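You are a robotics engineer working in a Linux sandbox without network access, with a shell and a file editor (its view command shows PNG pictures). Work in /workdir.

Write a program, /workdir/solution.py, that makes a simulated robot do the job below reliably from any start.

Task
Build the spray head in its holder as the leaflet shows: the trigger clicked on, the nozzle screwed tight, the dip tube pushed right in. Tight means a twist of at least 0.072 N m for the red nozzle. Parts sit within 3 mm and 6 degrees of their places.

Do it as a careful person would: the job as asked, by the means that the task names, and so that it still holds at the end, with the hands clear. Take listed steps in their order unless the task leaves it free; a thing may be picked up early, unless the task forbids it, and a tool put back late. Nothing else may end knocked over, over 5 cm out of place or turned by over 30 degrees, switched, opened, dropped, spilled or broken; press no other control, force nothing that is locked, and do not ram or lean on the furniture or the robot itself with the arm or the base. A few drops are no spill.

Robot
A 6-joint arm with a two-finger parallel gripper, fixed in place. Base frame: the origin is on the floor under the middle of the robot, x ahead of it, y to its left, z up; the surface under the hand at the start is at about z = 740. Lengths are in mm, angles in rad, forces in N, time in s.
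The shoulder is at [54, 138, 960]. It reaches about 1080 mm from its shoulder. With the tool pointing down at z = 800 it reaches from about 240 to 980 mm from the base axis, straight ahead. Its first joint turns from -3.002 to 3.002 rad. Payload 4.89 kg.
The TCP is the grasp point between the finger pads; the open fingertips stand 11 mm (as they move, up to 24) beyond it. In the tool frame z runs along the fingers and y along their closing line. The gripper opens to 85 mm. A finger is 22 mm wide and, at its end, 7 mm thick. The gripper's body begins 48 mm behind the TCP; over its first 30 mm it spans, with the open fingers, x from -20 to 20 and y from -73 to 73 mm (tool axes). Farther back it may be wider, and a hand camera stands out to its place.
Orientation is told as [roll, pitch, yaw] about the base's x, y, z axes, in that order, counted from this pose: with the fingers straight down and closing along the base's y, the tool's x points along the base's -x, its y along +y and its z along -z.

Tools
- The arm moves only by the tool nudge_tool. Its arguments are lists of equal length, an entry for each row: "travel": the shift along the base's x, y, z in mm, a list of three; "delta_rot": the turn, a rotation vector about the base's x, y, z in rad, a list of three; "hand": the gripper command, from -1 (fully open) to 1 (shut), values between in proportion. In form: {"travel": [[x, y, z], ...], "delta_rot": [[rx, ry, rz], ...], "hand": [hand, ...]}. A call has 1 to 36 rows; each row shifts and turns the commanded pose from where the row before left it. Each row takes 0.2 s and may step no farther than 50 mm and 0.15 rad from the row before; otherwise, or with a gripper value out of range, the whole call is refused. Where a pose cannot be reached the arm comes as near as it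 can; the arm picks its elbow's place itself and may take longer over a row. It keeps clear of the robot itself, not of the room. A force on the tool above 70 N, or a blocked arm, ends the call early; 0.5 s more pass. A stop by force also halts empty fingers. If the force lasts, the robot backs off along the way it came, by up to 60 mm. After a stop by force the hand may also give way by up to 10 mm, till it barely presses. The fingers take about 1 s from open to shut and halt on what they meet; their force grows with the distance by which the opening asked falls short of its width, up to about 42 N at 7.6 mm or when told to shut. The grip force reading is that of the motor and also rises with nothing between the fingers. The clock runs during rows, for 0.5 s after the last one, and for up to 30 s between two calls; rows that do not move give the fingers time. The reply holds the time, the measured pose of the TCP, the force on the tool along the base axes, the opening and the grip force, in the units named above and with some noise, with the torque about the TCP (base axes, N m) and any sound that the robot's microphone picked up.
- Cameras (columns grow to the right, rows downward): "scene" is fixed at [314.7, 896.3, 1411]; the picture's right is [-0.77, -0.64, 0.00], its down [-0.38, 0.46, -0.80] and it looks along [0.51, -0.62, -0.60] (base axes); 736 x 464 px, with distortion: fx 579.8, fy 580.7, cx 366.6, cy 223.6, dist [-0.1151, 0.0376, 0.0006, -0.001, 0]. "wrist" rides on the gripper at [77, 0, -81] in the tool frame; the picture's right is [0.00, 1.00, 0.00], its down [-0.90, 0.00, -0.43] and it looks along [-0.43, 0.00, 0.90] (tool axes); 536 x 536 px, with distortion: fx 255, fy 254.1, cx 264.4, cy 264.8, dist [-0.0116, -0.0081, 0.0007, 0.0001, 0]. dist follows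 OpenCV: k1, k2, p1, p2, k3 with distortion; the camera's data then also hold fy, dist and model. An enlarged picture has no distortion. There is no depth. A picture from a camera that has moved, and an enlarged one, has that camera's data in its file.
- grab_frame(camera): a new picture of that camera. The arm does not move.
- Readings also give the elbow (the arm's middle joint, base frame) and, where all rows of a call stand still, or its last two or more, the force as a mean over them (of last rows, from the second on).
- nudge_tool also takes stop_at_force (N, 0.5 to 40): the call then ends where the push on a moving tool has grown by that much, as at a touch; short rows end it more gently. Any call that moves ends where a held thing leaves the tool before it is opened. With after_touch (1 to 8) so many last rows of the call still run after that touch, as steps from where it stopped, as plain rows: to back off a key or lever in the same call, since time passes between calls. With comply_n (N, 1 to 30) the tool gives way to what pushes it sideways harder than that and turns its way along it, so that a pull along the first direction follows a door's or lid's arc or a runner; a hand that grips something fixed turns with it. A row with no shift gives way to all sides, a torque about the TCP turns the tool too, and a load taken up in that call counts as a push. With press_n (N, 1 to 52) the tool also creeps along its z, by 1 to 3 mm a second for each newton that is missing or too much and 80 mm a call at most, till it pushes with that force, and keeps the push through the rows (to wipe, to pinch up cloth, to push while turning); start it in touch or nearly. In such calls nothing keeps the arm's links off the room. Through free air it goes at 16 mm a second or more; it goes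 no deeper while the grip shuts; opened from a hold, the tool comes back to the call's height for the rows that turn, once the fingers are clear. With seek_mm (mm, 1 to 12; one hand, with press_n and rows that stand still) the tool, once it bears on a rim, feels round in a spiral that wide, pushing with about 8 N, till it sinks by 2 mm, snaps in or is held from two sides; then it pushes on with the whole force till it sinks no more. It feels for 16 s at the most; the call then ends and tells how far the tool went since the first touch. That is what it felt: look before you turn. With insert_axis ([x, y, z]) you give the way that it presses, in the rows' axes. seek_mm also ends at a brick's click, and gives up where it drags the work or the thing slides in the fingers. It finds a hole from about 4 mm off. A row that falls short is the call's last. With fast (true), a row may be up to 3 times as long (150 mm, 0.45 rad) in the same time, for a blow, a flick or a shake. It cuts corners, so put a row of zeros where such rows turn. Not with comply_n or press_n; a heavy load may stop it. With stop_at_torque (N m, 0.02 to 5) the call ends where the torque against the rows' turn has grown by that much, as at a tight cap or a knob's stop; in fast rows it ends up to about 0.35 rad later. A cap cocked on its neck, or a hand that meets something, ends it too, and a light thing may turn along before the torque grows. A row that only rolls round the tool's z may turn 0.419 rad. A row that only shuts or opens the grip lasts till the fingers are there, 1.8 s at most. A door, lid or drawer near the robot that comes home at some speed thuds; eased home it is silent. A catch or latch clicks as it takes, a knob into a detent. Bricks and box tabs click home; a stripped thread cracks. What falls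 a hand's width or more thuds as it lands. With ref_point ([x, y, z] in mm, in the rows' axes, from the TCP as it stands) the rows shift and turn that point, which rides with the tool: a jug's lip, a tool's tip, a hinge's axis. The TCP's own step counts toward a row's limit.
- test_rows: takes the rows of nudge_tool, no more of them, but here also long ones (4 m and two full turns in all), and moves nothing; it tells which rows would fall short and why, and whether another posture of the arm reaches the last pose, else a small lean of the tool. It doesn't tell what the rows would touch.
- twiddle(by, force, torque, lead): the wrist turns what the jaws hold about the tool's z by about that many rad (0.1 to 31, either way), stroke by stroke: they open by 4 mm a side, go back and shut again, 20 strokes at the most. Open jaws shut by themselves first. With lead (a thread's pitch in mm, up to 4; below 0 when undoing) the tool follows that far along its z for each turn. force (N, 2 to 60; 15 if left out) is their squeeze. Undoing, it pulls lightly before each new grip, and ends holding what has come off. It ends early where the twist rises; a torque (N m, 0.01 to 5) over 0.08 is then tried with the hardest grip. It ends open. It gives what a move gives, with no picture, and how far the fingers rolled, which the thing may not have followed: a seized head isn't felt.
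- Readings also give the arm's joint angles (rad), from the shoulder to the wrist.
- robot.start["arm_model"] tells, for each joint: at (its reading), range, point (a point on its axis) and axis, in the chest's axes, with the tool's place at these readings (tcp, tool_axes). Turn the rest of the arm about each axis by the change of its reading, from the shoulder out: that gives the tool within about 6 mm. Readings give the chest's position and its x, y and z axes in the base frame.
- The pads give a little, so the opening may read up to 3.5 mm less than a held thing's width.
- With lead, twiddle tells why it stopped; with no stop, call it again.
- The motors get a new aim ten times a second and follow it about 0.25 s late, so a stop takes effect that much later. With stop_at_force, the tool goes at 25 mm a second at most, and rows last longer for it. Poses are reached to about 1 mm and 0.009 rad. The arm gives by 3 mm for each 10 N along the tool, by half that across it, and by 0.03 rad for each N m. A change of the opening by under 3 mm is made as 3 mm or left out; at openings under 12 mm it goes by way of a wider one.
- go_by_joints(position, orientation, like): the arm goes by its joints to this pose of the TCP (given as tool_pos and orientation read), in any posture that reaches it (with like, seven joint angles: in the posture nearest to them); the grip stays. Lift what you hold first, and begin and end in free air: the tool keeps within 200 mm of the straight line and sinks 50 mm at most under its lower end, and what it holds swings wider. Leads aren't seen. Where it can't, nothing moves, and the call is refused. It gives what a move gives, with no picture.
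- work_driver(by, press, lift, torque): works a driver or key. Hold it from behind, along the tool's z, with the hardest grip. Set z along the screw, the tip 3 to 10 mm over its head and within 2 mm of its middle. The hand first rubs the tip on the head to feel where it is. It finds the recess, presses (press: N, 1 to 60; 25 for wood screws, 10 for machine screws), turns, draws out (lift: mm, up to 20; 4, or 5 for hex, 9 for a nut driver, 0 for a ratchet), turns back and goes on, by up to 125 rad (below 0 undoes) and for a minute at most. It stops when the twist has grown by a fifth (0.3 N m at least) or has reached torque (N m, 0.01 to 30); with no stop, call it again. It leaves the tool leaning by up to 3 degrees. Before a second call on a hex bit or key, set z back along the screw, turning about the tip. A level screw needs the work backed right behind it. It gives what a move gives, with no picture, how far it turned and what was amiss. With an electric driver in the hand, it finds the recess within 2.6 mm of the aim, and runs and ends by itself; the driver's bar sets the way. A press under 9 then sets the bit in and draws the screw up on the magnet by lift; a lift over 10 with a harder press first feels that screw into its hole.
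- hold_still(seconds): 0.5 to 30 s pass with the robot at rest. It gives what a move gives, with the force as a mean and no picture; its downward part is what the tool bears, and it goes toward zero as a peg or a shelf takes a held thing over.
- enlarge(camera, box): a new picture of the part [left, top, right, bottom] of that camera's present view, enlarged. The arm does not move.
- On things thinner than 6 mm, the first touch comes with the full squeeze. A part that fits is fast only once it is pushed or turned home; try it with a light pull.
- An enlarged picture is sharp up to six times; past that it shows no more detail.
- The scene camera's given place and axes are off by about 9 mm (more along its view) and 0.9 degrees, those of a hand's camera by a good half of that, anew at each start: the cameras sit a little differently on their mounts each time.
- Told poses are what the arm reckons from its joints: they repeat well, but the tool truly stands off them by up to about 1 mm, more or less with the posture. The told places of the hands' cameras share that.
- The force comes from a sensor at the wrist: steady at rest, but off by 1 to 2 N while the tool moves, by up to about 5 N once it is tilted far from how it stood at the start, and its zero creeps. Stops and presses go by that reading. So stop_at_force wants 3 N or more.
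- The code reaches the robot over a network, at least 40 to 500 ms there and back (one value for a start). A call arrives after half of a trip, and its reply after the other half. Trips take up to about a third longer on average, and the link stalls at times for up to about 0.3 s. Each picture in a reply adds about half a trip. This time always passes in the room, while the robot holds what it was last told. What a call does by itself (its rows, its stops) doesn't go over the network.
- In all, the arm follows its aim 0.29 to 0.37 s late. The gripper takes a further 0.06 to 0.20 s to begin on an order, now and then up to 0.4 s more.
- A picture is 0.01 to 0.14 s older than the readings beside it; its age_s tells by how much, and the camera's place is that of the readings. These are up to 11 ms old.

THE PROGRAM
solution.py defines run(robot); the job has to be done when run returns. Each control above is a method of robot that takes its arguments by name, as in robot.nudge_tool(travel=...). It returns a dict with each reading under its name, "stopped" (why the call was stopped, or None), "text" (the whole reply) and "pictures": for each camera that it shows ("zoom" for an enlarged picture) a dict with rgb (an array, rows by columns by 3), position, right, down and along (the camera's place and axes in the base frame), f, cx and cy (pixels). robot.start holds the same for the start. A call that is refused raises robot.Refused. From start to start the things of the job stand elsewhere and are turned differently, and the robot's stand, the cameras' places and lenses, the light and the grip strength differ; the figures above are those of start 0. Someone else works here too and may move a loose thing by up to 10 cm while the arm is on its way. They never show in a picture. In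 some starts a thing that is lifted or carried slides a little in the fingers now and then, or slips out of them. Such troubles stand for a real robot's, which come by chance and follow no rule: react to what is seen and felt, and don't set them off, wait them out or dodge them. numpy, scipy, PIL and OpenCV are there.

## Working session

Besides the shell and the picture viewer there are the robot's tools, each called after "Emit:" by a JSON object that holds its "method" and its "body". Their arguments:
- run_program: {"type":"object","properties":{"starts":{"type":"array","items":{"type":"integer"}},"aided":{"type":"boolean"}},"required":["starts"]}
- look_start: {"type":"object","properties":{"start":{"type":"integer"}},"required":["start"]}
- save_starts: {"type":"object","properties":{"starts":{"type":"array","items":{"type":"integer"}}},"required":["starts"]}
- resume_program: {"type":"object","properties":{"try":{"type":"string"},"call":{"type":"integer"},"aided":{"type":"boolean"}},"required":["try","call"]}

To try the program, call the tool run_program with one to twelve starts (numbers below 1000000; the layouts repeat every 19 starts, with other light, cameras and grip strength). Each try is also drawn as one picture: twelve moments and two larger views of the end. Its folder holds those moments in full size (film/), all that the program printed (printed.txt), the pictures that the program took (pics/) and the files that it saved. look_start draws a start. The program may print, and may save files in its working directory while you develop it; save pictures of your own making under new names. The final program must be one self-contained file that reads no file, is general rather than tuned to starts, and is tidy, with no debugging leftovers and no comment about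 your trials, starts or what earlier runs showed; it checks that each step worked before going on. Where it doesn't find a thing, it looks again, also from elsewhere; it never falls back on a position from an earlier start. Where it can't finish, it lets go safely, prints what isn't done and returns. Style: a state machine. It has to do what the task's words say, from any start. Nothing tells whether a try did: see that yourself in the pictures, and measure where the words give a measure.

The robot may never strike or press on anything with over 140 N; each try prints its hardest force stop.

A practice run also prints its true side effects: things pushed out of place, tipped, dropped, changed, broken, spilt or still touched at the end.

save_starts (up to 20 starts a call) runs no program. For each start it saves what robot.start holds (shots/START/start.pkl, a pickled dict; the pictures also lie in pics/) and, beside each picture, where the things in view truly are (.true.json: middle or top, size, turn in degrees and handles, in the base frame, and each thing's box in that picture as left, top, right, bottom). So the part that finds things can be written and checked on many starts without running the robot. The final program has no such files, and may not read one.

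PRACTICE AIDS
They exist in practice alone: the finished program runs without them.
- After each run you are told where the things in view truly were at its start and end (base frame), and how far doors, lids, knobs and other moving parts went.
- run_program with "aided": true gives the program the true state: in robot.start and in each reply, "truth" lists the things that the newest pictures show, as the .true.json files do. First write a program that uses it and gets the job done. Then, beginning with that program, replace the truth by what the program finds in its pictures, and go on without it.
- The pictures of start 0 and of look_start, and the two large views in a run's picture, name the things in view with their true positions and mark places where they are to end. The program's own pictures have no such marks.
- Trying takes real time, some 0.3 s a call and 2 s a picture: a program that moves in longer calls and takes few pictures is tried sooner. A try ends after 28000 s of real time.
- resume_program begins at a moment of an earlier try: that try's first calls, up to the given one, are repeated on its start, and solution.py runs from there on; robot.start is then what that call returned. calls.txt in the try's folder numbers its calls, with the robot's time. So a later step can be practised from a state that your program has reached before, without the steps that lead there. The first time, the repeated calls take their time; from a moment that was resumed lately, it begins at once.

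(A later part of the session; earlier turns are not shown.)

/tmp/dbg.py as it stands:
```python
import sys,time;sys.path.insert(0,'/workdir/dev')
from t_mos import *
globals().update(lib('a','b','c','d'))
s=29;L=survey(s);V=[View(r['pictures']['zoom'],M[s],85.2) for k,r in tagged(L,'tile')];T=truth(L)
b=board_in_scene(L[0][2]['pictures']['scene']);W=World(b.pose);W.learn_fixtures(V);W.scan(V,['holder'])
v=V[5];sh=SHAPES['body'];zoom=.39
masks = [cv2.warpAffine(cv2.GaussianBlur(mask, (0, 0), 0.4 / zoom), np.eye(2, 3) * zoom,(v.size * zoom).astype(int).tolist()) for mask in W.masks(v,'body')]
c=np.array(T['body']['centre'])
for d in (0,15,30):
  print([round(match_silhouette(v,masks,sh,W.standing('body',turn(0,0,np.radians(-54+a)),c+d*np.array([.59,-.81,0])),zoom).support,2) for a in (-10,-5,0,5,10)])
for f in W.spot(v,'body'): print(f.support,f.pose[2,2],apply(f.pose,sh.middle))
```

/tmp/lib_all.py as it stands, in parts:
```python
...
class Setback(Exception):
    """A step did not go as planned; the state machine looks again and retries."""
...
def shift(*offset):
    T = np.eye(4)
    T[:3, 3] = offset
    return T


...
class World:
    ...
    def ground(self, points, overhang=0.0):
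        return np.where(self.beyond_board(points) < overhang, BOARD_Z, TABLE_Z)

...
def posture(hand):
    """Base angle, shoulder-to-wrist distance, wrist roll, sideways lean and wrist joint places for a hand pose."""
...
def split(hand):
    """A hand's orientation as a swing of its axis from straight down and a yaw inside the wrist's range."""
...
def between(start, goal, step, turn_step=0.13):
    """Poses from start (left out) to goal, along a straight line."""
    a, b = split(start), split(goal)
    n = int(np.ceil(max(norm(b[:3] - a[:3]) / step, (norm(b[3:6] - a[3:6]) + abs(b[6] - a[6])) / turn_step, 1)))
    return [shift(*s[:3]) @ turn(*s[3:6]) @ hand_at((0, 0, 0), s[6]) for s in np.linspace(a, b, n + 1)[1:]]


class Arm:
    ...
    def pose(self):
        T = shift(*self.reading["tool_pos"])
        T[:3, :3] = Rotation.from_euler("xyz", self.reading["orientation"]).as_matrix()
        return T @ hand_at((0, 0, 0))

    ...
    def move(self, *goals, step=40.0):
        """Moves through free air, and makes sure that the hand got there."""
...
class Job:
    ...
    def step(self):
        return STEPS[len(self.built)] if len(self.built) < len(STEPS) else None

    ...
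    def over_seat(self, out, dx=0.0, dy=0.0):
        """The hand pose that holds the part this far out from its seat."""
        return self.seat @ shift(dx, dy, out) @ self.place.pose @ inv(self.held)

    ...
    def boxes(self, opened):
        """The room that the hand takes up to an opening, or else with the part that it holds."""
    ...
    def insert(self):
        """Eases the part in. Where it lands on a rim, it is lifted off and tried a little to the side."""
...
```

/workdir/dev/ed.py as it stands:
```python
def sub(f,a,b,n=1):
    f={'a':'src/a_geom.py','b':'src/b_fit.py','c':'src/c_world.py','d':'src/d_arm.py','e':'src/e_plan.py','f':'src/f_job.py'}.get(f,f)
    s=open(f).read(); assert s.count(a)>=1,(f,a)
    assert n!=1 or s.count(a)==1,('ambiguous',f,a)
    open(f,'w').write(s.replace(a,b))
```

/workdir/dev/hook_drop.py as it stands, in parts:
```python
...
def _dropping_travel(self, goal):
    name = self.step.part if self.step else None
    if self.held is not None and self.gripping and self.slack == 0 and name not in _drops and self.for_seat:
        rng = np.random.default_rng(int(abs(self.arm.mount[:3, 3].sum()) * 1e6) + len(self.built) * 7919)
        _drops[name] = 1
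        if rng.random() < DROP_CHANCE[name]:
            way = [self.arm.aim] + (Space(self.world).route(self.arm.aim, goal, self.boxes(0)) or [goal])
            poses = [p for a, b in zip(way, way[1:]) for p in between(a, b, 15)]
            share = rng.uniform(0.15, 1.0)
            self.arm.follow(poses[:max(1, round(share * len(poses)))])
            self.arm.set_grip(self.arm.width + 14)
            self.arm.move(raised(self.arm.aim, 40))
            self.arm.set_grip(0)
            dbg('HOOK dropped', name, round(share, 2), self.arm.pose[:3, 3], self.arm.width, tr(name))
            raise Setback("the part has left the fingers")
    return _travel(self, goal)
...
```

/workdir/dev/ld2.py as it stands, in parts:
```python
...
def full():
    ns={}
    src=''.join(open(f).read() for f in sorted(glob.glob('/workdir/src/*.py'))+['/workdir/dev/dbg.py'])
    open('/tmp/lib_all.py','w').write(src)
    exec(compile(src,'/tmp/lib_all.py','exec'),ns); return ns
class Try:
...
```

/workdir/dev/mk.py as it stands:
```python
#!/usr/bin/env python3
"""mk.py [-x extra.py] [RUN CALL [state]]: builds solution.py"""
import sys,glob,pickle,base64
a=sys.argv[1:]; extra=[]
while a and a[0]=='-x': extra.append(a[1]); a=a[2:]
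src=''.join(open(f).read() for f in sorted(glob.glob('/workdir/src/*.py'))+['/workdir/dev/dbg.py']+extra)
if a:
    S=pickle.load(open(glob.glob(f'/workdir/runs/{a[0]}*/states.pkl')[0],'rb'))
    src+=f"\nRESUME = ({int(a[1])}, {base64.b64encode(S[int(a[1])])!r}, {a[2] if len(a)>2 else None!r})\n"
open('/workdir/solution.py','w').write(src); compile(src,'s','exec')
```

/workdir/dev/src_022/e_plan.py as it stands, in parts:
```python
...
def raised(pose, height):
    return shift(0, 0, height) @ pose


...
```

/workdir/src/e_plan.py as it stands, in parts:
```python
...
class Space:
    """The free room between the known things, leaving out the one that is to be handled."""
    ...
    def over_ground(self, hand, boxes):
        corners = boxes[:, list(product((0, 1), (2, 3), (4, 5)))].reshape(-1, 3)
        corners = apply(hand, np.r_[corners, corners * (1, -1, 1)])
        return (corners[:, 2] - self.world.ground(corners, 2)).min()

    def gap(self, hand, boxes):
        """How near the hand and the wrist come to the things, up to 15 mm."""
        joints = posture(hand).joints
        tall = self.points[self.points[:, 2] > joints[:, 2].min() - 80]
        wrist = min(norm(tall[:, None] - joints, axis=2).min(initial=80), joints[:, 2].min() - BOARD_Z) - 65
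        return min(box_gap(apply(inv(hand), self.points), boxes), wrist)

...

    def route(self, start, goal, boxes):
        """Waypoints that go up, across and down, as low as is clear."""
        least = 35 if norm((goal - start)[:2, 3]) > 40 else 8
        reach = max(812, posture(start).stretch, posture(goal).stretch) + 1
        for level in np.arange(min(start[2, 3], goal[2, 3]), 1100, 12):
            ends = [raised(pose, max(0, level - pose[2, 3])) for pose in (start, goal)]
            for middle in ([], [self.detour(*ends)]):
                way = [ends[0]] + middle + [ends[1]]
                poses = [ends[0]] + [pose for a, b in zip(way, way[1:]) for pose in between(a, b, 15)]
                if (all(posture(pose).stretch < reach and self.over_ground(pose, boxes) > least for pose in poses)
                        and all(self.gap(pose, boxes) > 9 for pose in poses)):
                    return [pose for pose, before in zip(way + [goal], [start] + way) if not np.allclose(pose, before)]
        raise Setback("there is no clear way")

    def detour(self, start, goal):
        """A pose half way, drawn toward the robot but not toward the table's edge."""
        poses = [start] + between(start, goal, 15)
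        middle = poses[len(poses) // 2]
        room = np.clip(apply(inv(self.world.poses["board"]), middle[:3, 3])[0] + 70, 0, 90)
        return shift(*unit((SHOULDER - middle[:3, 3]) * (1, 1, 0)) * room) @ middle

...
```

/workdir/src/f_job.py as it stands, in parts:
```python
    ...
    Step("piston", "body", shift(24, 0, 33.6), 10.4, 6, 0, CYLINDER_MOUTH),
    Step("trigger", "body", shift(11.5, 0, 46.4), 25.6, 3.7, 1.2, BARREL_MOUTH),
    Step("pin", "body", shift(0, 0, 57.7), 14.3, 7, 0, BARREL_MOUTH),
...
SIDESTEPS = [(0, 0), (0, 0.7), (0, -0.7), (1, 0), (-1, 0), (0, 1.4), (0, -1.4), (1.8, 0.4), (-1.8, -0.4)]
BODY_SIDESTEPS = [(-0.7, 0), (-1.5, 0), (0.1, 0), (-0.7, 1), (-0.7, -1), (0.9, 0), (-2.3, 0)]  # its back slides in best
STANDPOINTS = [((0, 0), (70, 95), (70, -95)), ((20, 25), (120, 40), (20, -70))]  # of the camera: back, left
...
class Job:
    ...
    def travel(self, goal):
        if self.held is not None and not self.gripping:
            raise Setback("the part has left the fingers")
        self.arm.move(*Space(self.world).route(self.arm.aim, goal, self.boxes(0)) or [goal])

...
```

```bash
cd /workdir && d=$(ls -d runs/*start62 | tail -1); echo $d; grep -n "trigger" $d/debug.txt | grep STATE | head -30; awk '/STATE carry trigger/{c++} c>=1' $d/debug.txt | cut -c1-190 | head -120
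```

```text
runs/025_start62
205:[336] STATE find trigger t=561 cpu=129
208:[343] STATE plan trigger t=570 cpu=134
210:[343] STATE pick trigger t=570 cpu=134
214:[351] STATE carry trigger t=590 cpu=134
220:[356] STATE recover trigger t=598 cpu=135
221:[357] STATE find trigger t=601 cpu=135
225:[365] STATE plan trigger t=611 cpu=141
227:[365] STATE pick trigger t=611 cpu=144
231:[373] STATE put_down trigger t=634 cpu=144
234:[374] STATE recover trigger t=636 cpu=144
235:[375] STATE find trigger t=641 cpu=144
239:[383] STATE plan trigger t=651 cpu=150
241:[383] STATE pick trigger t=651 cpu=153
245:[391] STATE put_down trigger t=672 cpu=154
248:[398] STATE find trigger t=687 cpu=154
252:[406] STATE plan trigger t=696 cpu=159
254:[406] STATE pick trigger t=696 cpu=162
258:[414] STATE put_down trigger t=716 cpu=162
261:[421] STATE find trigger t=728 cpu=163
265:[429] STATE plan trigger t=738 cpu=169
267:[429] STATE pick trigger t=738 cpu=169
271:[437] STATE carry trigger t=756 cpu=169
282:[446] STATE insert trigger t=767 cpu=171
313:[492] STATE click_trigger trigger t=847 cpu=174
320:[499] STATE release trigger t=854 cpu=174
321:[501] STATE inspect trigger t=859 cpu=174
327:[514] STATE plan trigger t=875 cpu=179
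329:[514] STATE pick trigger t=875 cpu=179
333:[523] STATE carry trigger t=896 cpu=179
340:[529] STATE insert trigger t=903 cpu=181
[351] STATE carry trigger t=590 cpu=134
[352] in hand trigger 0.89 [ 0.9  -0.17  0.  ] [ 0.   -0.    0.01]
[352] in hand trigger 0.87 [ 1.02 -0.21  0.12] [-0.01  0.01  0.  ]
[354]   TEXT heard: thud
[356] HOOK dropped trigger 0.39 [541.1 465.  862.6] 0.0 TRUE [568.0, 491.0, 759.0] yaw 124.0 tilt 90
[356] setback: the part has left the fingers
[356] STATE recover trigger t=598 cpu=135
[357] STATE find trigger t=601 cpu=135
[360]   scan trigger ['0.80+0.87@[568. 491.]', '0.59+0.51@[569. 491.]', '0.58+0.37@[571. 494.]', '0.57+0.46@[571. 478.]', '0.56+0.38@[570. 497.]'] TRUE [568.0, 491.0, 759.0] yaw 124.0 tilt 9
[365]   examine ['0.37(0.79/-0.0/1)', '0.06(0.56/0.3/-1)', '0.36(0.78/-0.0/1)', '-0.17(0.33/0.6/-0)', '-0.34(0.36/-0.1/-3)', '0.34(0.76/-0.0/1)', '0.35(0.77/-0.0/1)']
[365] study trigger [] 0.789 [567.93 465.01 761.31] x->125.3 z[ 0.816  0.578 -0.01 ] middle [568.06 490.77 759.81] TRUE [568.0, 491.0, 759.0] yaw 124.0 tilt 90
[365] STATE plan trigger t=611 cpu=141
[365] plan False 32 6.014 14.2 [569.46 488.87 785.26] x->-55.3 z[ 0.029 -0.058 -0.998] 7.954 [568.98 518.89 780.3 ] x->-135.0 z[ 0.348 -0.603 -0.717]
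[365] STATE pick trigger t=611 cpu=144
[368] confirm trigger False 0.78 [0.14 0.64 0.  ] -0.0
[368] line up [0.14 0.64 0.  ] [-0.  0. -0.]
[372] gripped 5.9 of 5.2 short 0.0 standoff 19 [0.5 0.2 1.4] [-0.04, 0.08, 0.02]
[373] STATE put_down trigger t=634 cpu=144
[374]   stopped: stopped in row 7: the held thing left the tool; the commanded pose is now the measured one
[374] setback: the part has left the fingers
[374] STATE recover trigger t=636 cpu=144
[375] STATE find trigger t=641 cpu=144
[378]   scan trigger ['0.78+0.76@[571. 492.]', '0.67+0.53@[571. 492.]', '0.61+0.42@[570. 486.]', '0.59+0.39@[574. 495.]', '0.56+0.37@[565. 495.]'] TRUE [572.0, 492.0, 759.0] yaw 115.0 tilt 9
[383]   examine ['0.32(0.74/-0.0/1)', '0.23(0.68/0.1/-0)', '-0.78(0.28/-0.0/-6)', '-0.88(0.33/0.9/-7)', '-0.27(0.36/-0.0/-0)', '0.32(0.74/-0.0/1)', '0.31(0.73/-0.0/1)']
[383] study trigger [] 0.742 [566.24 466.33 762.05] x->115.1 z[ 0.906  0.422 -0.029] middle [570.96 491.63 760.11] TRUE [572.0, 492.0, 759.0] yaw 115.0 tilt 90
[383] STATE plan trigger t=651 cpu=150
[383] plan False 36 6.207 14.2 [566.2  509.23 784.05] x->-79.9 z[ 0.004 -0.077 -0.997] 7.906 [584.39 531.78 776.94] x->-145.6 z[ 0.348 -0.603 -0.717]
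[383] STATE pick trigger t=651 cpu=153
[386] confirm trigger False 0.77 [0.39 0.4  0.  ] 0.004
[386] line up [ 0.22  0.4  -0.  ] [-0. -0.  0.]
[390] gripped 6.8 of 5.2 short 0.0 standoff 15 [0.2 0.1 2.2] [-0.01, 0.03, 0.02]
[391] STATE put_down trigger t=672 cpu=154
[394]   stopped: stopped in row 9: the force on the tool changed by as much as was asked; the commanded pose now lies on the row's line, as far along as the tool got
[396] put down [-0.03  0.26  2.46]
[398] STATE find trigger t=687 cpu=154
[401]   scan trigger ['0.76+0.89@[586. 499.]', '0.61+0.42@[585. 501.]', '0.58+0.37@[581. 499.]', '0.56+0.35@[582. 500.]', '0.55+0.42@[587. 494.]'] TRUE [586.0, 498.0, 759.0] yaw 54.0 tilt 90
[406]   examine ['0.29(0.71/-0.0/1)', '0.15(0.59/0.1/1)', '-0.31(0.26/0.2/-0)', '-0.30(0.30/-0.3/-2)', '-0.81(0.29/0.0/-7)', '0.27(0.70/-0.0/1)', '0.27(0.70/-0.0/1)']
[406] study trigger [] 0.715 [561.76 490.07 761.55] x->54.8 z[ 0.816 -0.577 -0.011] middle [586.09 498.52 759.91] TRUE [586.0, 498.0, 759.0] yaw 54.0 tilt 90
[406] STATE plan trigger t=696 cpu=159
[406] plan False 36 6.731 14.2 [598.62 511.62 783.93] x->-140.2 z[-0.049 -0.051 -0.997] 8.348 [629.29 486.68 776.94] x->-145.6 z[ 0.348 -0.603 -0.717]
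[406] STATE pick trigger t=696 cpu=162
[409] confirm trigger False 0.69 [-0.33  0.38  0.  ] 0.0
[409] line up [-0.34  0.4  -0.  ] [-0.  0.  0.]
[413] gripped 6.5 of 5.2 short 0.0 standoff 15 [0.5 0.3 1.9] [-0.02, 0.05, 0.02]
[414] STATE put_down trigger t=716 cpu=162
[417]   stopped: stopped in row 10: the force on the tool changed by as much as was asked; the commanded pose now lies on the row's line, as far along as the tool got
[419] put down [-0.44  0.32  2.31]
[421] STATE find trigger t=728 cpu=163
[424]   scan trigger ['0.91+0.86@[623. 466.]', '0.91+0.84@[623. 467.]', '0.90+0.99@[623. 467.]', '0.61+0.44@[643. 474.]', '0.61+0.49@[642. 475.]'] TRUE [624.0, 467.0, 757.0] yaw 22.0 tilt 21
[429]   examine ['0.46(0.88/0.9/2)', '0.46(0.89/0.9/2)', '-0.05(0.44/-1.0/3)', '-0.03(0.44/-1.0/2)', '-0.70(0.35/-0.9/-7)', '0.46(0.88/0.9/2)', '0.46(0.89/0.9/2)']
[429] study trigger [] 0.887 [600.32 457.48 751.32] x->21.8 z[0.33  0.143 0.933] middle [623.46 466.91 757.76] TRUE [624.0, 467.0, 757.0] yaw 22.0 tilt 21
[429] STATE plan trigger t=738 cpu=169
[429] plan True 0 5.84 32.2 [602.5  458.65 779.94] x->-158.2 z[-0.33  -0.143 -0.933] 3.326 [-8.   -0.   27.58] x->-180.0 z[ 0. -0. -1.]
[429] STATE pick trigger t=738 cpu=169
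[432] confirm trigger False 0.96 [ 0.25  0.41 -0.  ] -0.0
[432] line up [ 0.25  0.41 -0.  ] [ 0. -0. -0.]
[436] gripped 23.2 of 23.2 short 0.0 standoff 23 [-0.2  0.7  3.2] [-0.02, -0.14, 0.04]
[437] STATE carry trigger t=756 cpu=169
[438] in hand trigger 0.72 [-1.27 -0.36 -0.  ] [-0.01 -0.    0.02]
[438] in hand trigger 0.94 [-0.26 -0.46 -0.93] [-0.01 -0.03  0.02]
[441] in hand trigger 0.41 [ 0.02 -0.36  0.  ] [ 0.   -0.    0.01]
[441] in hand trigger 0.61 [-1.57 -0.13  5.01] [ 0.01  0.03 -0.01]
[442] confirm body True 0.9 [-0.05 -0.45  0.  ] 0.0
[442] line up [-0.88  1.32  4.11] [-0.02 -0.02 -0.01]
[444] in hand trigger 0.6 [-0.04  0.06  0.  ] [ 0.  0. -0.]
[444] in hand trigger 0.62 [-1.22  0.19  1.01] [ 0.   -0.01 -0.01]
[445] confirm body True 0.89 [ 0.04  0.24 -0.  ] -0.0
[445] line up [-0.02  0.25  0.  ] [ 0. -0. -0.]
[446] STATE insert trigger t=767 cpu=171
[448]   stopped: stopped in row 33: the force on the tool changed by as much as was asked; the commanded pose now lies on the row's line, as far along as the tool got
[450] insert 0 0 5.723 out 4.536 [ 0.4 -1.1  4.6]
[452] in hand trigger 0.6 [ 0.01 -0.02  0.  ] [-0. -0.  0.]
[452] in hand trigger 0.6 [-1.26  0.11  1.07] [-0.   -0.01 -0.  ]
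[454]   stopped: stopped in row 28: the force on the tool changed by as much as was asked; the commanded pose now lies on the row's line, as far along as the tool got
[456] insert 0 0.7 5.699 out 4.436 [ 0.1 -0.2  3.8]
[458] in hand trigger 0.6 [-0.05  0.05  0.  ] [0.01 0.   0.  ]
[458] in hand trigger 0.6 [-1.23  0.16  1.01] [ 0.01 -0.01 -0.  ]
[460]   stopped: stopped in row 7: the force on the tool changed by as much as was asked; the commanded pose now lies on the row's line, as far along as the tool got
[462] insert 0 -0.7 27.502 out 26.138 [-0.5 -0.1  1.1]
[464] in hand trigger 0.61 [0.   0.08 0.  ] [ 0. -0. -0.]
[464] in hand trigger 0.63 [-0.88  0.12  0.76] [-0.   -0.01 -0.  ]
[466]   stopped: stopped in row 30: the force on the tool changed by as much as was asked; the commanded pose now lies on the row's line, as far along as the tool got
[468] insert 1 0 5.5 out 4.036 [ 0.6 -0.7  3.5]
[470] in hand trigger 0.61 [-0.19 -0.13 -0.  ] [ 0.   -0.    0.01]
[470] in hand trigger 0.62 [-1.4   0.02  1.03] [ 0.01 -0.02  0.  ]
[472]   stopped: stopped in row 28: the force on the tool changed by as much as was asked; the commanded pose now lies on the row's line, as far along as the tool got
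[474] insert -1 0 6.099 out 4.803 [ 0.6 -0.4  3.5]
[476] in hand trigger 0.62 [ 0.04  0.03 -0.  ] [-0. -0. -0.]
[476] in hand trigger 0.63 [-1.33  0.16  1.15] [-0.   -0.02 -0.01]
[478]   stopped: stopped in row 7: the force on the tool changed by as much as was asked; the commanded pose now lies on the row's line, as far along as the tool got
[480] insert 0 1.4 27.302 out 25.786 [-0.4 -0.2  1. ]
[482] in hand trigger 0.58 [-0.02 -0.   -0.  ] [-0.  0.  0.]
[482] in hand trigger 0.62 [-1.13  0.14  0.93] [-0.   -0.02 -0.  ]
[484]   stopped: stopped in row 8: the force on the tool changed by as much as was asked; the commanded pose now lies on the row's line, as far along as the tool got
[486] insert 0 -1.4 26.5 out 24.931 [ 0.3 -0.4  1.5]
[488] in hand trigger 0.61 [-0.01 -0.01  0.  ] [-0. -0. -0.]
[488] in hand trigger 0.61 [-0.57  0.03  0.5 ] [ 0.   -0.01 -0.  ]
[490]   stopped: stopped in row 30: the force on the tool changed by as much as was asked; the commanded pose now lies on the row's line, as far along as the tool got
[492] insert 1.8 0.4 4.802 out 3.398 [ 0.1 -0.6  4.7]
[492] STATE click_trigger trigger t=847 cpu=174
[493] press [ 0.3 -0.1 -0.3] 0.897 [-0.3 -1.1  5.6] [-0.03, -0.15, 0.01] 22.9
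[494] press [ 0.4  0.1 -0.7] 3.696 [ 0.2 -1.6  8.4] [-0.09, -0.18, 0.02] 22.9
[495] press [ 0.3 -0.1 -1.3] 6.798 [-0.5 -0.6 11.5] [-0.28, -0.28, 0.02] 22.9
[496] press [ 0.4  0.1 -2.8] 6.4 [-1.2  0.3 11.1] [-0.31, -0.31, 0.01] 22.9
[497] press [ 0.3  0.2 -4.5] 5.7 [-0.7  0.1 10.4] [-0.27, -0.24, 0.01] 22.9
[498] press [ 0.2  0.3 -5.2] 7.101 [-1.2  0.5 11.8] [-0.22, -0.21, 0.0] 22.9
[499] STATE release trigger t=854 cpu=174
[501] STATE inspect trigger t=859 cpu=174
[508] base 0.831 [ 0.18 -0.15  0.  ] -0.001
[508] AFTER trigger 0.8 0.647 [-0.21  0.52] [0.91] 0.006 False TRUE [552.0, 354.0, 836.0] yaw -59.0 tilt 0 TRUE [548.0, 360.0, 809.0] yaw -60.0 tilt 0
[514] base 0.842 [0.24 0.08 0.  ] -0.003
[514] AFTER trigger 0.84 0.687 [-0.12  0.61] [0.76] 0.002 False TRUE [552.0, 354.0, 836.0] yaw -59.0 tilt 0 TRUE [548.0, 360.0, 809.0] yaw -60.0 tilt 0
[514] setback: the trigger is not home
[514] STATE plan trigger t=875 cpu=179
[514] plan True 0 3.016 28.7 [537.18 379.31 848.86] x->120.8 z[ 0.005  0.01  -1.   ] 3.324 [-8.   -0.   27.58] x->-180.0 z[ 0.  0. -1.]
[514] STATE pick trigger t=875 cpu=179
[517] confirm trigger False 0.82 [ 0.1  -0.26 -0.  ] 0.002
[517] line up [ 0.08 -0.26 -0.  ] [-0. -0.  0.]
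[521] gripped 22.9 of 23.2 short 0.0 standoff 31 [-0.7 -0.1  1.4] [0.0, -0.08, 0.01]
[523] STATE carry trigger t=896 cpu=179
```

```bash
cd /workdir && cp -r src /tmp/src_before_route && cat > /tmp/e.py <<'EOF'
import sys; sys.path.insert(0,'dev')
from ed import sub
s=open('src/e_plan.py').read()
a=s.index('    def route(self'); b=s.index('    def detour(self')
s=s[:a]+'''    def lifted(self, poses, boxes, least):
        """A row of poses, each raised as little as keeps it clear of the things and least above the ground."""
        count = np.arange(len(poses))
        ramps, needs = 20 * (abs(count - count[:, None]) - 1).clip(0), np.zeros(len(poses))
        while needs.max() < 330:
            lifts = (needs - ramps).max(1)
            way = [raised(pose, lift) for pose, lift in zip(poses, lifts)]
            blocked = [self.over_ground(pose, boxes) < least or self.gap(pose, boxes) < 9 for pose in way]
            if not any(blocked):
                return way
            needs = np.where(blocked, lifts + 10, needs)
        return []

    def route(self, start, goal, boxes):
        """The corners of a way that keeps as low as is clear."""
        least = 32 if norm((goal - start)[:2, 3]) > 40 else 8
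        reach = max(812, posture(start).stretch, posture(goal).stretch) + 1
        for line in ([start, goal], [start, self.detour(start, goal), goal]):
            way = self.lifted([start] + [pose for a, b in zip(line, line[1:]) for pose in between(a, b, 15)], boxes, least)
            if way and all(posture(pose).stretch < reach for pose in way):
                steps = np.diff([split(pose) for pose in [start] + way + [goal]], axis=0)
                bends = (norm(steps[:-1], axis=1) > 0.01) & (norm(np.diff(steps, axis=0), axis=1) > 0.01)
                return [pose for pose, bend in zip(way, bends) if bend] + [goal]
        raise Setback("there is no clear way")

'''+s[b:]
open('src/e_plan.py','w').write(s)
sub('f','self.arm.move(*Space(self.world).route(self.arm.aim, goal, self.boxes(0)) or [goal])','self.arm.move(*Space(self.world).route(self.arm.aim, goal, self.boxes(0)))')
sub('f','BODY_SIDESTEPS = [(-0.7, 0), (-1.5, 0), (0.1, 0), (-0.7, 1), (-0.7, -1), (0.9, 0), (-2.3, 0)]  # its back slides in best',
 'BODY_SIDESTEPS = [(0, 0), (0.8, 0), (-0.8, 0), (1.6, 0), (-1.6, 0), (0.4, 1), (0.4, -1), (-0.6, 1), (-0.6, -1)]')
sub('f','shift(11.5, 0, 46.4), 25.6, 3.7, 1.2','shift(11.5, 0, 46.4), 25.6, 6, 1.2')
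sub('dev/hook_drop.py','(Space(self.world).route(self.arm.aim, goal, self.boxes(0)) or [goal])','Space(self.world).route(self.arm.aim, goal, self.boxes(0))')
EOF
python3 /tmp/e.py && cat > dev/t_route.py <<'EOF'
import sys,time; sys.path.insert(0,'/workdir/dev')
from ld2 import *
ns=full(); globals().update(ns)
np.set_printoptions(precision=0,suppress=True,linewidth=220)
for run in sys.argv[1:]:
    T=Try(ns,run)
    for n in sorted(T.S):
        name=pickle.loads(T.S[n])[0]
        if name=='carry':
            job=T.job(n); step=job.step
            lift={"body": 5, "trigger": 5, "tube": 40}.get(step.part,5)
            goal=raised(job.over_seat(step.clear+3),lift+25)
            t=time.time(); r=Space(job.world).route(job.arm.aim,goal,job.boxes(0)); t=time.time()-t
            d=lambda p:norm((p-job.arm.aim)[:2,3])
            print(run,step.part,'%.1fs'%t,'z0 %.0f'%job.arm.aim[2,3],[(int(d(p)),int(p[2,3])) for p in r])
EOF
python3 dev/t_route.py '024_start55' '024_start58' '027_start70' 2>&1 | tail -40; ls runs | grep ^024
```

```text
024_start55 body 0.2s z0 816 [(0, 856), (22, 862), (28, 853), (63, 862), (68, 853), (97, 860), (103, 852), (166, 867), (166, 857)]
024_start55 spring 0.1s z0 807 [(0, 816), (10, 825), (21, 823), (54, 848), (65, 877), (87, 894), (98, 892), (98, 882)]
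024_start55 piston 0.1s z0 812 [(0, 822), (28, 830), (43, 824), (258, 888), (258, 888)]
024_start55 trigger 0.2s z0 807 [(0, 816), (7, 824), (11, 819), (29, 839), (33, 853), (37, 877), (51, 894), (55, 888), (63, 896), (66, 890), (74, 898), (77, 892), (89, 905), (89, 905)]
024_start55 pin 0.1s z0 814 [(0, 824), (11, 831), (23, 829), (166, 918), (166, 918)]
024_start55 nozzle 0.1s z0 808 [(0, 817), (28, 826), (42, 821), (336, 917), (336, 917)]
024_start55 tube 0.1s z0 800 [(0, 809), (89, 857), (102, 884), (127, 898), (140, 895), (140, 875)]
024_start58 body 0.1s z0 818 [(0, 828), (42, 835), (57, 828), (242, 859), (242, 859)]
024_start58 spring 0.1s z0 804 [(0, 814), (27, 822), (41, 816), (208, 863), (235, 890), (263, 898), (277, 892), (277, 882)]
024_start58 piston 0.2s z0 812 [(0, 822), (13, 828), (26, 825), (65, 846), (78, 863), (91, 890), (117, 904), (130, 901), (143, 908), (143, 888)]
024_start58 trigger 0.1s z0 805 [(0, 834), (22, 844), (44, 833), (56, 838), (67, 832), (246, 906), (246, 906)]
024_start58 pin 0.1s z0 814 [(0, 824), (11, 831), (23, 829), (165, 918), (165, 918)]
024_start58 nozzle 0.1s z0 808 [(0, 817), (13, 823), (27, 819), (261, 917), (261, 917)]
027_start70 body 0.1s z0 817 [(0, 827), (44, 834), (58, 827), (249, 859), (249, 859)]
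027_start70 spring 0.1s z0 805 [(0, 815), (28, 822), (42, 815), (312, 882), (312, 882)]
027_start70 spring 0.1s z0 805 [(0, 815), (26, 824), (40, 818), (227, 882), (227, 882)]
027_start70 piston 0.1s z0 811 [(0, 820), (26, 835), (39, 832), (143, 888), (143, 888)]
027_start70 piston 0.1s z0 811 [(0, 821), (11, 829), (23, 828), (105, 888), (105, 888)]
027_start70 trigger 0.2s z0 806 [(0, 835), (10, 841), (16, 834), (26, 840), (32, 834), (37, 837), (43, 830), (177, 906), (177, 906)]
027_start70 trigger 0.1s z0 806 [(0, 826), (9, 836), (28, 836), (37, 846), (46, 866), (75, 896), (84, 896), (93, 906), (93, 906)]
027_start70 pin 0.2s z0 813 [(0, 823), (27, 833), (40, 828), (162, 876), (176, 901), (203, 912), (230, 903), (271, 918), (271, 918)]
027_start70 nozzle 0.1s z0 806 [(0, 816), (28, 826), (42, 821), (211, 879), (225, 894), (253, 903), (268, 898), (324, 917), (324, 917)]
027_start70 tube 0.1s z0 800 [(0, 809), (25, 822), (37, 818), (112, 856), (125, 882), (150, 895), (150, 875)]
024_start39
024_start41
024_start52
024_start54
024_start55
024_start57
024_start58
024_start59
```

```bash
cd /workdir && cat > /tmp/e.py <<'EOF'
s=open('src/e_plan.py').read()
a=s.index('    def lifted(self'); b=s.index('    def detour(self')
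s=s[:a]+'''    def lifted(self, poses, boxes, least):
        """A row of poses, raised into one hump that is just clear of the things and least above the ground."""
        count, needs = np.arange(len(poses)), np.array(poses)[:, 2, 3]
        ramps = 20 * (abs(count - count[:, None]) - 1).clip(0)
        while needs.max() < 1100:
            levels = (needs - ramps).max(1)
            levels = np.minimum(np.maximum.accumulate(levels), np.maximum.accumulate(levels[::-1])[::-1])
            way = [raised(pose, level - pose[2, 3]) for pose, level in zip(poses, levels)]
            blocked = [self.over_ground(pose, boxes) < least or self.gap(pose, boxes) < 9 for pose in way]
            if not any(blocked):
                return way
            needs = np.where(blocked, levels + 10, needs)
        return []

    def route(self, start, goal, boxes):
        """The corners of a way that keeps as low as is clear."""
        least = 32 if norm((goal - start)[:2, 3]) > 40 else 8
        reach = max(812, posture(start).stretch, posture(goal).stretch) + 1
        for line in ([start, goal], [start, self.detour(start, goal), goal]):
            way = self.lifted([start] + [pose for a, b in zip(line, line[1:]) for pose in between(a, b, 15)], boxes, least)
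            if way and all(posture(pose).stretch < reach for pose in way):
                steps = np.diff([split(pose) for pose in [start] + way + [goal]], axis=0)
                bends = norm([steps[:-1], steps[1:], steps[1:] - steps[:-1]], axis=2).min(0) > 0.01
                return [pose for pose, bend in zip(way, bends) if bend] + [goal]
        raise Setback("there is no clear way")

'''+s[b:]
open('src/e_plan.py','w').write(s)
EOF
python3 /tmp/e.py; python3 dev/t_route.py '024_start55' '024_start58' '027_start70' 2>&1 | tail -40
```

```text
024_start55 body 0.1s z0 816 [(0, 852), (34, 860), (120, 860), (126, 860), (155, 867), (166, 867), (166, 857)]
024_start55 spring 0.1s z0 807 [(0, 815), (43, 848), (54, 864), (65, 884), (87, 884), (98, 882)]
024_start55 piston 0.1s z0 812 [(0, 826), (28, 826), (43, 829), (244, 888), (258, 888)]
024_start55 trigger 0.2s z0 807 [(0, 820), (7, 820), (11, 823), (29, 843), (33, 860), (37, 880), (48, 892), (70, 892), (74, 892), (85, 905), (89, 905)]
024_start55 pin 0.0s z0 814 [(0, 821), (154, 918), (166, 918)]
024_start55 nozzle 0.1s z0 808 [(0, 822), (28, 822), (42, 825), (322, 917), (336, 917)]
024_start55 tube 0.2s z0 800 [(0, 816), (12, 816), (25, 820), (76, 847), (89, 858), (102, 878), (115, 895), (140, 895), (140, 875)]
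024_start58 body 0.1s z0 818 [(0, 833), (71, 833), (85, 835), (228, 859), (242, 859)]
024_start58 spring 0.1s z0 804 [(0, 818), (27, 818), (41, 820), (221, 870), (235, 888), (249, 892), (277, 892), (277, 882)]
024_start58 piston 0.1s z0 812 [(0, 818), (52, 846), (65, 861), (91, 901), (117, 901), (130, 898), (143, 898), (143, 888)]
024_start58 trigger 0.1s z0 805 [(0, 838), (67, 838), (78, 841), (235, 906), (246, 906)]
024_start58 pin 0.0s z0 814 [(0, 821), (153, 918), (165, 918)]
024_start58 nozzle 0.0s z0 808 [(0, 813), (247, 917), (261, 917)]
027_start70 body 0.1s z0 817 [(0, 832), (73, 832), (88, 834), (234, 859), (249, 859)]
027_start70 spring 0.1s z0 805 [(0, 818), (28, 818), (42, 819), (298, 882), (312, 882)]
027_start70 spring 0.1s z0 805 [(0, 819), (26, 819), (40, 823), (214, 882), (227, 882)]
027_start70 piston 0.1s z0 811 [(0, 827), (13, 827), (26, 832), (130, 888), (143, 888)]
027_start70 piston 0.0s z0 811 [(0, 819), (93, 888), (105, 888)]
027_start70 trigger 0.2s z0 806 [(0, 834), (5, 837), (48, 837), (53, 839), (172, 906), (177, 906)]
027_start70 trigger 0.1s z0 806 [(0, 826), (9, 826), (84, 906), (93, 906)]
027_start70 pin 0.1s z0 813 [(0, 828), (13, 828), (27, 828), (149, 876), (162, 882), (176, 902), (189, 907), (216, 907), (230, 908), (257, 918), (271, 918)]
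027_start70 nozzle 0.1s z0 806 [(0, 821), (28, 821), (42, 825), (310, 917), (324, 917)]
027_start70 tube 0.1s z0 800 [(0, 815), (12, 815), (25, 818), (100, 856), (112, 865), (125, 885), (150, 885), (150, 875)]
```

```bash
cd /workdir && python3 dev/mk.py && grep -c HOOK solution.py; df -h /workdir | tail -1; du -sh runs
```

```text
0
/dev/vda        252G  7.7G   74G  10% /
5.4G	runs
```

Emit:
{"method": "run_program", "body": {"starts": [78,79,80,81,82,85,86,87,88,89,90,91], "aided": true}}

```text
start 78: the program ran to its end; ended at 849 s after 386 calls; force stops 0; side effects: none; picture: runs/028_start78/film.png
truly, at the start (base frame, mm): spray head holder middle [735.0, 361.0, 772.0], turned 93.0 degrees; pump body middle [815.0, 511.0, 785.0], turned 16.0 degrees; steel spring middle [666.0, 44.0, 756.0], turned 173.0 degrees; blue piston middle [844.0, 228.0, 761.0], turned -86.0 degrees; orange swirl pin middle [696.0, 94.0, 759.0], turned 144.0 degrees; white dip tube middle [585.0, 76.0, 752.0], turned 120.0 degrees; green trigger middle [689.0, 532.0, 757.0], turned -165.0 degrees; red nozzle middle [789.0, 52.0, 760.0], turned 165.0 degrees; blue work board middle [720.0, 320.0, 755.0], turned -90.0 degrees
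truly, at the end (base frame, mm): spray head holder middle [735.0, 361.0, 772.0], turned 94.0 degrees; pump body middle [738.0, 308.0, 809.0], turned 94.0 degrees; blue piston middle [738.0, 307.0, 819.0], turned 3.0 degrees; white dip tube middle [732.0, 409.0, 789.0], turned 94.0 degrees; green trigger middle [738.0, 316.0, 834.0], turned 93.0 degrees; red nozzle middle [740.0, 283.0, 844.0], turned 165.0 degrees; blue work board middle [720.0, 320.0, 755.0], turned -90.0 degrees; leaflet middle [1031.0, 340.0, 873.0], turned -95.0 degrees
setback: the spring has moved
setback: the part has left the fingers
setback: the part has left the fingers
setback: the part has left the fingers
done: the spray head is built

start 79: the program ran to its end; ended at 1008 s after 457 calls; force stops 0; side effects: none; picture: runs/028_start79/film.png
truly, at the start (base frame, mm): spray head holder middle [590.0, 320.0, 772.0], turned -90.0 degrees; pump body middle [584.0, 638.0, 785.0], turned 101.0 degrees; steel spring middle [718.0, 302.0, 746.0], turned 132.0 degrees; blue piston middle [549.0, 135.0, 761.0], turned 53.0 degrees; orange swirl pin middle [702.0, 252.0, 759.0], turned -17.0 degrees; white dip tube middle [489.0, 179.0, 766.0], turned 82.0 degrees; green trigger middle [495.0, 513.0, 765.0], turned -90.0 degrees; red nozzle middle [725.0, 16.0, 750.0], turned -114.0 degrees
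truly, at the end (base frame, mm): spray head holder middle [590.0, 320.0, 772.0], turned -90.0 degrees; pump body middle [591.0, 373.0, 809.0], turned -90.0 degrees; blue piston middle [591.0, 374.0, 819.0], turned 142.0 degrees; white dip tube middle [590.0, 272.0, 789.0], turned -91.0 degrees; green trigger middle [591.0, 365.0, 834.0], turned -89.0 degrees; red nozzle middle [591.0, 398.0, 844.0], turned -77.0 degrees; blue work board middle [570.0, 320.0, 755.0], turned -90.0 degrees; leaflet middle [851.0, 344.0, 873.0], turned -97.0 degrees
setback: the spring has moved
setback: the part has left the fingers
setback: the part has left the fingers
setback: the pin is not in its place
done: the spray head is built

start 80: the program ran to its end; ended at 758 s after 317 calls; force stops 0; side effects: none; picture: runs/028_start80/film.png
truly, at the start (base frame, mm): spray head holder middle [620.0, 342.0, 772.0], turned 89.0 degrees; pump body middle [713.0, 656.0, 785.0], turned 51.0 degrees; steel spring middle [587.0, 94.0, 756.0], turned -96.0 degrees; blue piston middle [754.0, 179.0, 761.0], turned 113.0 degrees; orange swirl pin middle [506.0, 288.0, 759.0], turned -90.0 degrees; white dip tube middle [517.0, 158.0, 752.0], turned 175.0 degrees; green trigger middle [593.0, 599.0, 757.0], turned 132.0 degrees; red nozzle middle [722.0, 124.0, 760.0], turned 89.0 degrees
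truly, at the end (base frame, mm): spray head holder middle [621.0, 342.0, 772.0], turned 89.0 degrees; pump body middle [620.0, 289.0, 809.0], turned 89.0 degrees; blue piston middle [620.0, 288.0, 819.0], turned -167.0 degrees; white dip tube middle [622.0, 390.0, 789.0], turned 89.0 degrees; green trigger middle [620.0, 297.0, 834.0], turned 88.0 degrees; red nozzle middle [619.0, 264.0, 844.0], turned 94.0 degrees; blue work board middle [620.0, 370.0, 755.0], turned -90.0 degrees; leaflet middle [925.0, 454.0, 873.0], turned -98.0 degrees
done: the spray head is built

start 81: the program ran to its end; ended at 925 s after 449 calls; force stops 0; side effects: none; picture: runs/028_start81/film.png
truly, at the start (base frame, mm): spray head holder middle [574.0, 315.0, 772.0], turned -61.0 degrees; pump body middle [607.0, 584.0, 785.0], turned -18.0 degrees; steel spring middle [457.0, 68.0, 756.0], turned -154.0 degrees; blue piston middle [481.0, 130.0, 761.0], turned -3.0 degrees; orange swirl pin middle [492.0, 96.0, 759.0], turned 115.0 degrees; white dip tube middle [466.0, 173.0, 752.0], turned -174.0 degrees; green trigger middle [523.0, 514.0, 757.0], turned 165.0 degrees; red nozzle middle [728.0, 58.0, 750.0], turned 89.0 degrees
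truly, at the end (base frame, mm): spray head holder middle [574.0, 316.0, 772.0], turned -61.0 degrees; pump body middle [549.0, 362.0, 809.0], turned -60.0 degrees; blue piston middle [548.0, 363.0, 819.0], turned -53.0 degrees; white dip tube middle [598.0, 274.0, 789.0], turned -61.0 degrees; green trigger middle [552.0, 355.0, 834.0], turned -61.0 degrees; red nozzle middle [536.0, 384.0, 844.0], turned 141.0 degrees; blue work board middle [566.0, 317.0, 755.0], turned -90.0 degrees; leaflet middle [866.0, 402.0, 873.0], turned -95.0 degrees
done: the spray head is built

start 82: the program ran to its end; ended at 616 s after 300 calls; force stops 0; side effects: none; picture: runs/028_start82/film.png
truly, at the start (base frame, mm): spray head holder middle [634.0, 350.0, 772.0], turned 36.0 degrees; pump body middle [639.0, 610.0, 785.0], turned 179.0 degrees; steel spring middle [610.0, 44.0, 756.0], turned 6.0 degrees; blue piston middle [741.0, 159.0, 761.0], turned -18.0 degrees; orange swirl pin middle [602.0, 115.0, 759.0], turned -53.0 degrees; white dip tube middle [541.0, 182.0, 754.0], turned -172.0 degrees; green trigger middle [529.0, 554.0, 757.0], turned 81.0 degrees; red nozzle middle [672.0, 70.0, 760.0], turned 20.0 degrees; blue work board middle [613.0, 321.0, 755.0], turned -90.0 degrees
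truly, at the end (base frame, mm): spray head holder middle [634.0, 350.0, 772.0], turned 36.0 degrees; pump body middle [592.0, 319.0, 809.0], turned 36.0 degrees; blue piston middle [591.0, 319.0, 819.0], turned 11.0 degrees; white dip tube middle [674.0, 378.0, 789.0], turned 36.0 degrees; green trigger middle [598.0, 324.0, 834.0], turned 35.0 degrees; red nozzle middle [572.0, 305.0, 844.0], turned 23.0 degrees; blue work board middle [613.0, 321.0, 755.0], turned -90.0 degrees; leaflet middle [891.0, 269.0, 873.0], turned -84.0 degrees
done: the spray head is built

start 85: the program ran to its end; ended at 891 s after 400 calls; force stops 0; side effects: none; picture: runs/028_start85/film.png
truly, at the start (base frame, mm): spray head holder middle [694.0, 381.0, 772.0], turned -79.0 degrees; pump body middle [758.0, 617.0, 785.0], turned 82.0 degrees; steel spring middle [526.0, 58.0, 747.0], turned 177.0 degrees; blue piston middle [791.0, 160.0, 761.0], turned -124.0 degrees; orange swirl pin middle [635.0, 172.0, 759.0], turned 150.0 degrees; white dip tube middle [572.0, 84.0, 765.0], turned 71.0 degrees; green trigger middle [595.0, 513.0, 765.0], turned -90.0 degrees; red nozzle middle [761.0, 47.0, 760.0], turned -113.0 degrees; blue work board middle [670.0, 320.0, 755.0], turned -90.0 degrees
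truly, at the end (base frame, mm): spray head holder middle [694.0, 382.0, 772.0], turned -79.0 degrees; pump body middle [684.0, 434.0, 809.0], turned -79.0 degrees; blue piston middle [684.0, 435.0, 819.0], turned -41.0 degrees; white dip tube middle [704.0, 335.0, 789.0], turned -79.0 degrees; green trigger middle [686.0, 426.0, 834.0], turned -79.0 degrees; red nozzle middle [679.0, 458.0, 844.0], turned -108.0 degrees; blue work board middle [670.0, 320.0, 755.0], turned -90.0 degrees; leaflet middle [959.0, 266.0, 873.0], turned -79.0 degrees
setback: the part has left the fingers
setback: the part has left the fingers
done: the spray head is built

start 86: the program ran to its end; ended at 755 s after 345 calls; force stops 0; side effects: none; picture: runs/028_start86/film.png
truly, at the start (base frame, mm): spray head holder middle [534.0, 311.0, 772.0], turned -18.0 degrees; pump body middle [663.0, 537.0, 785.0], turned -54.0 degrees; steel spring middle [438.0, 71.0, 756.0], turned -47.0 degrees; blue piston middle [681.0, 93.0, 761.0], turned -52.0 degrees; orange swirl pin middle [563.0, 175.0, 759.0], turned -161.0 degrees; white dip tube middle [466.0, 139.0, 752.0], turned 147.0 degrees; green trigger middle [495.0, 513.0, 765.0], turned -90.0 degrees; red nozzle middle [697.0, -20.0, 750.0], turned -141.0 degrees; blue work board middle [570.0, 320.0, 755.0], turned -90.0 degrees
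truly, at the end (base frame, mm): spray head holder middle [534.0, 311.0, 772.0], turned -18.0 degrees; pump body middle [484.0, 328.0, 809.0], turned -18.0 degrees; blue piston middle [483.0, 328.0, 819.0], turned -49.0 degrees; white dip tube middle [580.0, 296.0, 789.0], turned -18.0 degrees; green trigger middle [491.0, 325.0, 834.0], turned -18.0 degrees; red nozzle middle [460.0, 336.0, 844.0], turned -118.0 degrees; blue work board middle [570.0, 320.0, 755.0], turned -90.0 degrees; leaflet middle [873.0, 413.0, 873.0], turned -90.0 degrees
done: the spray head is built

start 87: the program ran to its end; ended at 675 s after 331 calls; force stops 0; side effects: none; picture: runs/028_start87/film.png
truly, at the start (base frame, mm): spray head holder middle [637.0, 264.0, 772.0], turned -106.0 degrees; pump body middle [717.0, 513.0, 785.0], turned 84.0 degrees; steel spring middle [595.0, 17.0, 756.0], turned -142.0 degrees; blue piston middle [589.0, 119.0, 761.0], turned -30.0 degrees; orange swirl pin middle [665.0, 54.0, 759.0], turned -133.0 degrees; white dip tube middle [496.0, 163.0, 754.0], turned -109.0 degrees; green trigger middle [576.0, 440.0, 757.0], turned -53.0 degrees; red nozzle middle [763.0, -8.0, 750.0], turned -89.0 degrees
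truly, at the end (base frame, mm): spray head holder middle [637.0, 264.0, 772.0], turned -106.0 degrees; pump body middle [652.0, 315.0, 809.0], turned -105.0 degrees; blue piston middle [652.0, 315.0, 819.0], turned 30.0 degrees; white dip tube middle [625.0, 217.0, 789.0], turned -106.0 degrees; green trigger middle [650.0, 307.0, 834.0], turned -105.0 degrees; red nozzle middle [659.0, 339.0, 844.0], turned 180.0 degrees; blue work board middle [612.0, 272.0, 755.0], turned -91.0 degrees; leaflet middle [933.0, 263.0, 873.0], turned -82.0 degrees
done: the spray head is built

start 88: the program ran to its end; ended at 915 s after 398 calls; force stops 0; side effects: none; picture: runs/028_start88/film.png
truly, at the start (base frame, mm): spray head holder middle [711.0, 327.0, 772.0], turned 27.0 degrees; pump body middle [747.0, 625.0, 785.0], turned 166.0 degrees; steel spring middle [614.0, 45.0, 756.0], turned -40.0 degrees; blue piston middle [586.0, 185.0, 761.0], turned 16.0 degrees; orange swirl pin middle [831.0, 162.0, 759.0], turned 61.0 degrees; white dip tube middle [610.0, 130.0, 753.0], turned 8.0 degrees; green trigger middle [645.0, 513.0, 765.0], turned -90.0 degrees; red nozzle middle [880.0, 18.0, 750.0], turned 91.0 degrees
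truly, at the end (base frame, mm): spray head holder middle [711.0, 327.0, 772.0], turned 27.0 degrees; pump body middle [664.0, 303.0, 809.0], turned 28.0 degrees; blue piston middle [663.0, 302.0, 819.0], turned 18.0 degrees; white dip tube middle [754.0, 350.0, 789.0], turned 27.0 degrees; green trigger middle [671.0, 307.0, 834.0], turned 27.0 degrees; red nozzle middle [642.0, 292.0, 844.0], turned 8.0 degrees; blue work board middle [720.0, 320.0, 755.0], turned -90.0 degrees; leaflet middle [1026.0, 322.0, 873.0], turned -88.0 degrees
setback: the spring has moved
done: the spray head is built

start 89: the program ran to its end; ended at 618 s after 298 calls; force stops 0; side effects: none; picture: runs/028_start89/film.png
truly, at the start (base frame, mm): spray head holder middle [576.0, 338.0, 772.0], turned -95.0 degrees; pump body middle [638.0, 666.0, 785.0], turned 0.0 degrees; steel spring middle [482.0, 95.0, 756.0], turned 60.0 degrees; blue piston middle [652.0, 267.0, 761.0], turned -104.0 degrees; orange swirl pin middle [530.0, 149.0, 759.0], turned -135.0 degrees; white dip tube middle [443.0, 327.0, 753.0], turned -79.0 degrees; green trigger middle [506.0, 594.0, 757.0], turned 129.0 degrees; red nozzle middle [637.0, 95.0, 760.0], turned 48.0 degrees
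truly, at the end (base frame, mm): spray head holder middle [577.0, 339.0, 772.0], turned -95.0 degrees; pump body middle [582.0, 391.0, 809.0], turned -94.0 degrees; blue piston middle [582.0, 392.0, 819.0], turned -50.0 degrees; white dip tube middle [574.0, 290.0, 789.0], turned -95.0 degrees; green trigger middle [581.0, 383.0, 834.0], turned -94.0 degrees; red nozzle middle [584.0, 416.0, 844.0], turned 65.0 degrees; blue work board middle [570.0, 370.0, 755.0], turned -90.0 degrees; leaflet middle [845.0, 457.0, 873.0], turned -89.0 degrees
done: the spray head is built

start 90: the program ran to its end; ended at 823 s after 399 calls; force stops 0; side effects: none; picture: runs/028_start90/film.png
truly, at the start (base frame, mm): spray head holder middle [672.0, 399.0, 772.0], turned -60.0 degrees; pump body middle [829.0, 559.0, 785.0], turned -37.0 degrees; steel spring middle [863.0, 92.0, 747.0], turned -85.0 degrees; blue piston middle [872.0, 341.0, 747.0], turned 95.0 degrees; orange swirl pin middle [616.0, 140.0, 759.0], turned 170.0 degrees; white dip tube middle [614.0, 251.0, 753.0], turned -2.0 degrees; green trigger middle [641.0, 584.0, 757.0], turned 150.0 degrees; red nozzle middle [821.0, 98.0, 760.0], turned -132.0 degrees
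truly, at the end (base frame, mm): spray head holder middle [672.0, 399.0, 772.0], turned -60.0 degrees; pump body middle [645.0, 444.0, 809.0], turned -60.0 degrees; blue piston middle [644.0, 445.0, 819.0], turned -8.0 degrees; white dip tube middle [696.0, 357.0, 789.0], turned -59.0 degrees; green trigger middle [648.0, 438.0, 834.0], turned -60.0 degrees; red nozzle middle [632.0, 466.0, 844.0], turned -120.0 degrees; blue work board middle [720.0, 370.0, 755.0], turned -90.0 degrees; leaflet middle [1034.0, 412.0, 873.0], turned -100.0 degrees
setback: the spring has moved
done: the spray head is built

start 91: the program ran to its end; ended at 1291 s after 681 calls; force stops 0; side effects: none; picture: runs/028_start91/film.png
truly, at the start (base frame, mm): spray head holder middle [638.0, 353.0, 772.0], turned -91.0 degrees; pump body middle [715.0, 501.0, 785.0], turned 173.0 degrees; steel spring middle [505.0, 106.0, 756.0], turned -100.0 degrees; blue piston middle [723.0, 231.0, 761.0], turned -24.0 degrees; orange swirl pin middle [491.0, 301.0, 759.0], turned 6.0 degrees; white dip tube middle [475.0, 204.0, 750.0], turned 76.0 degrees; green trigger middle [549.0, 557.0, 757.0], turned -165.0 degrees; red nozzle middle [738.0, 107.0, 760.0], turned 74.0 degrees
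truly, at the end (base frame, mm): spray head holder middle [640.0, 354.0, 772.0], turned -90.0 degrees; pump body middle [641.0, 406.0, 809.0], turned -90.0 degrees; blue piston middle [640.0, 407.0, 819.0], turned 41.0 degrees; white dip tube middle [640.0, 305.0, 789.0], turned -91.0 degrees; green trigger middle [641.0, 399.0, 834.0], turned -90.0 degrees; red nozzle middle [641.0, 431.0, 844.0], turned 80.0 degrees; blue work board middle [619.0, 354.0, 755.0], turned -91.0 degrees; leaflet middle [909.0, 302.0, 873.0], turned -100.0 degrees
setback: the body is not held as planned
setback: the part has left the fingers
setback: the body is not where it was
setback: what looked like the body is something else
setback: what looked like the body is something else
setback: what looked like the body is something else
setback: the body has moved
setback: the part has left the fingers
setback: the body is not held as planned
setback: the tube is not held as planned
setback: the part has left the fingers
done: the spray head is built
```

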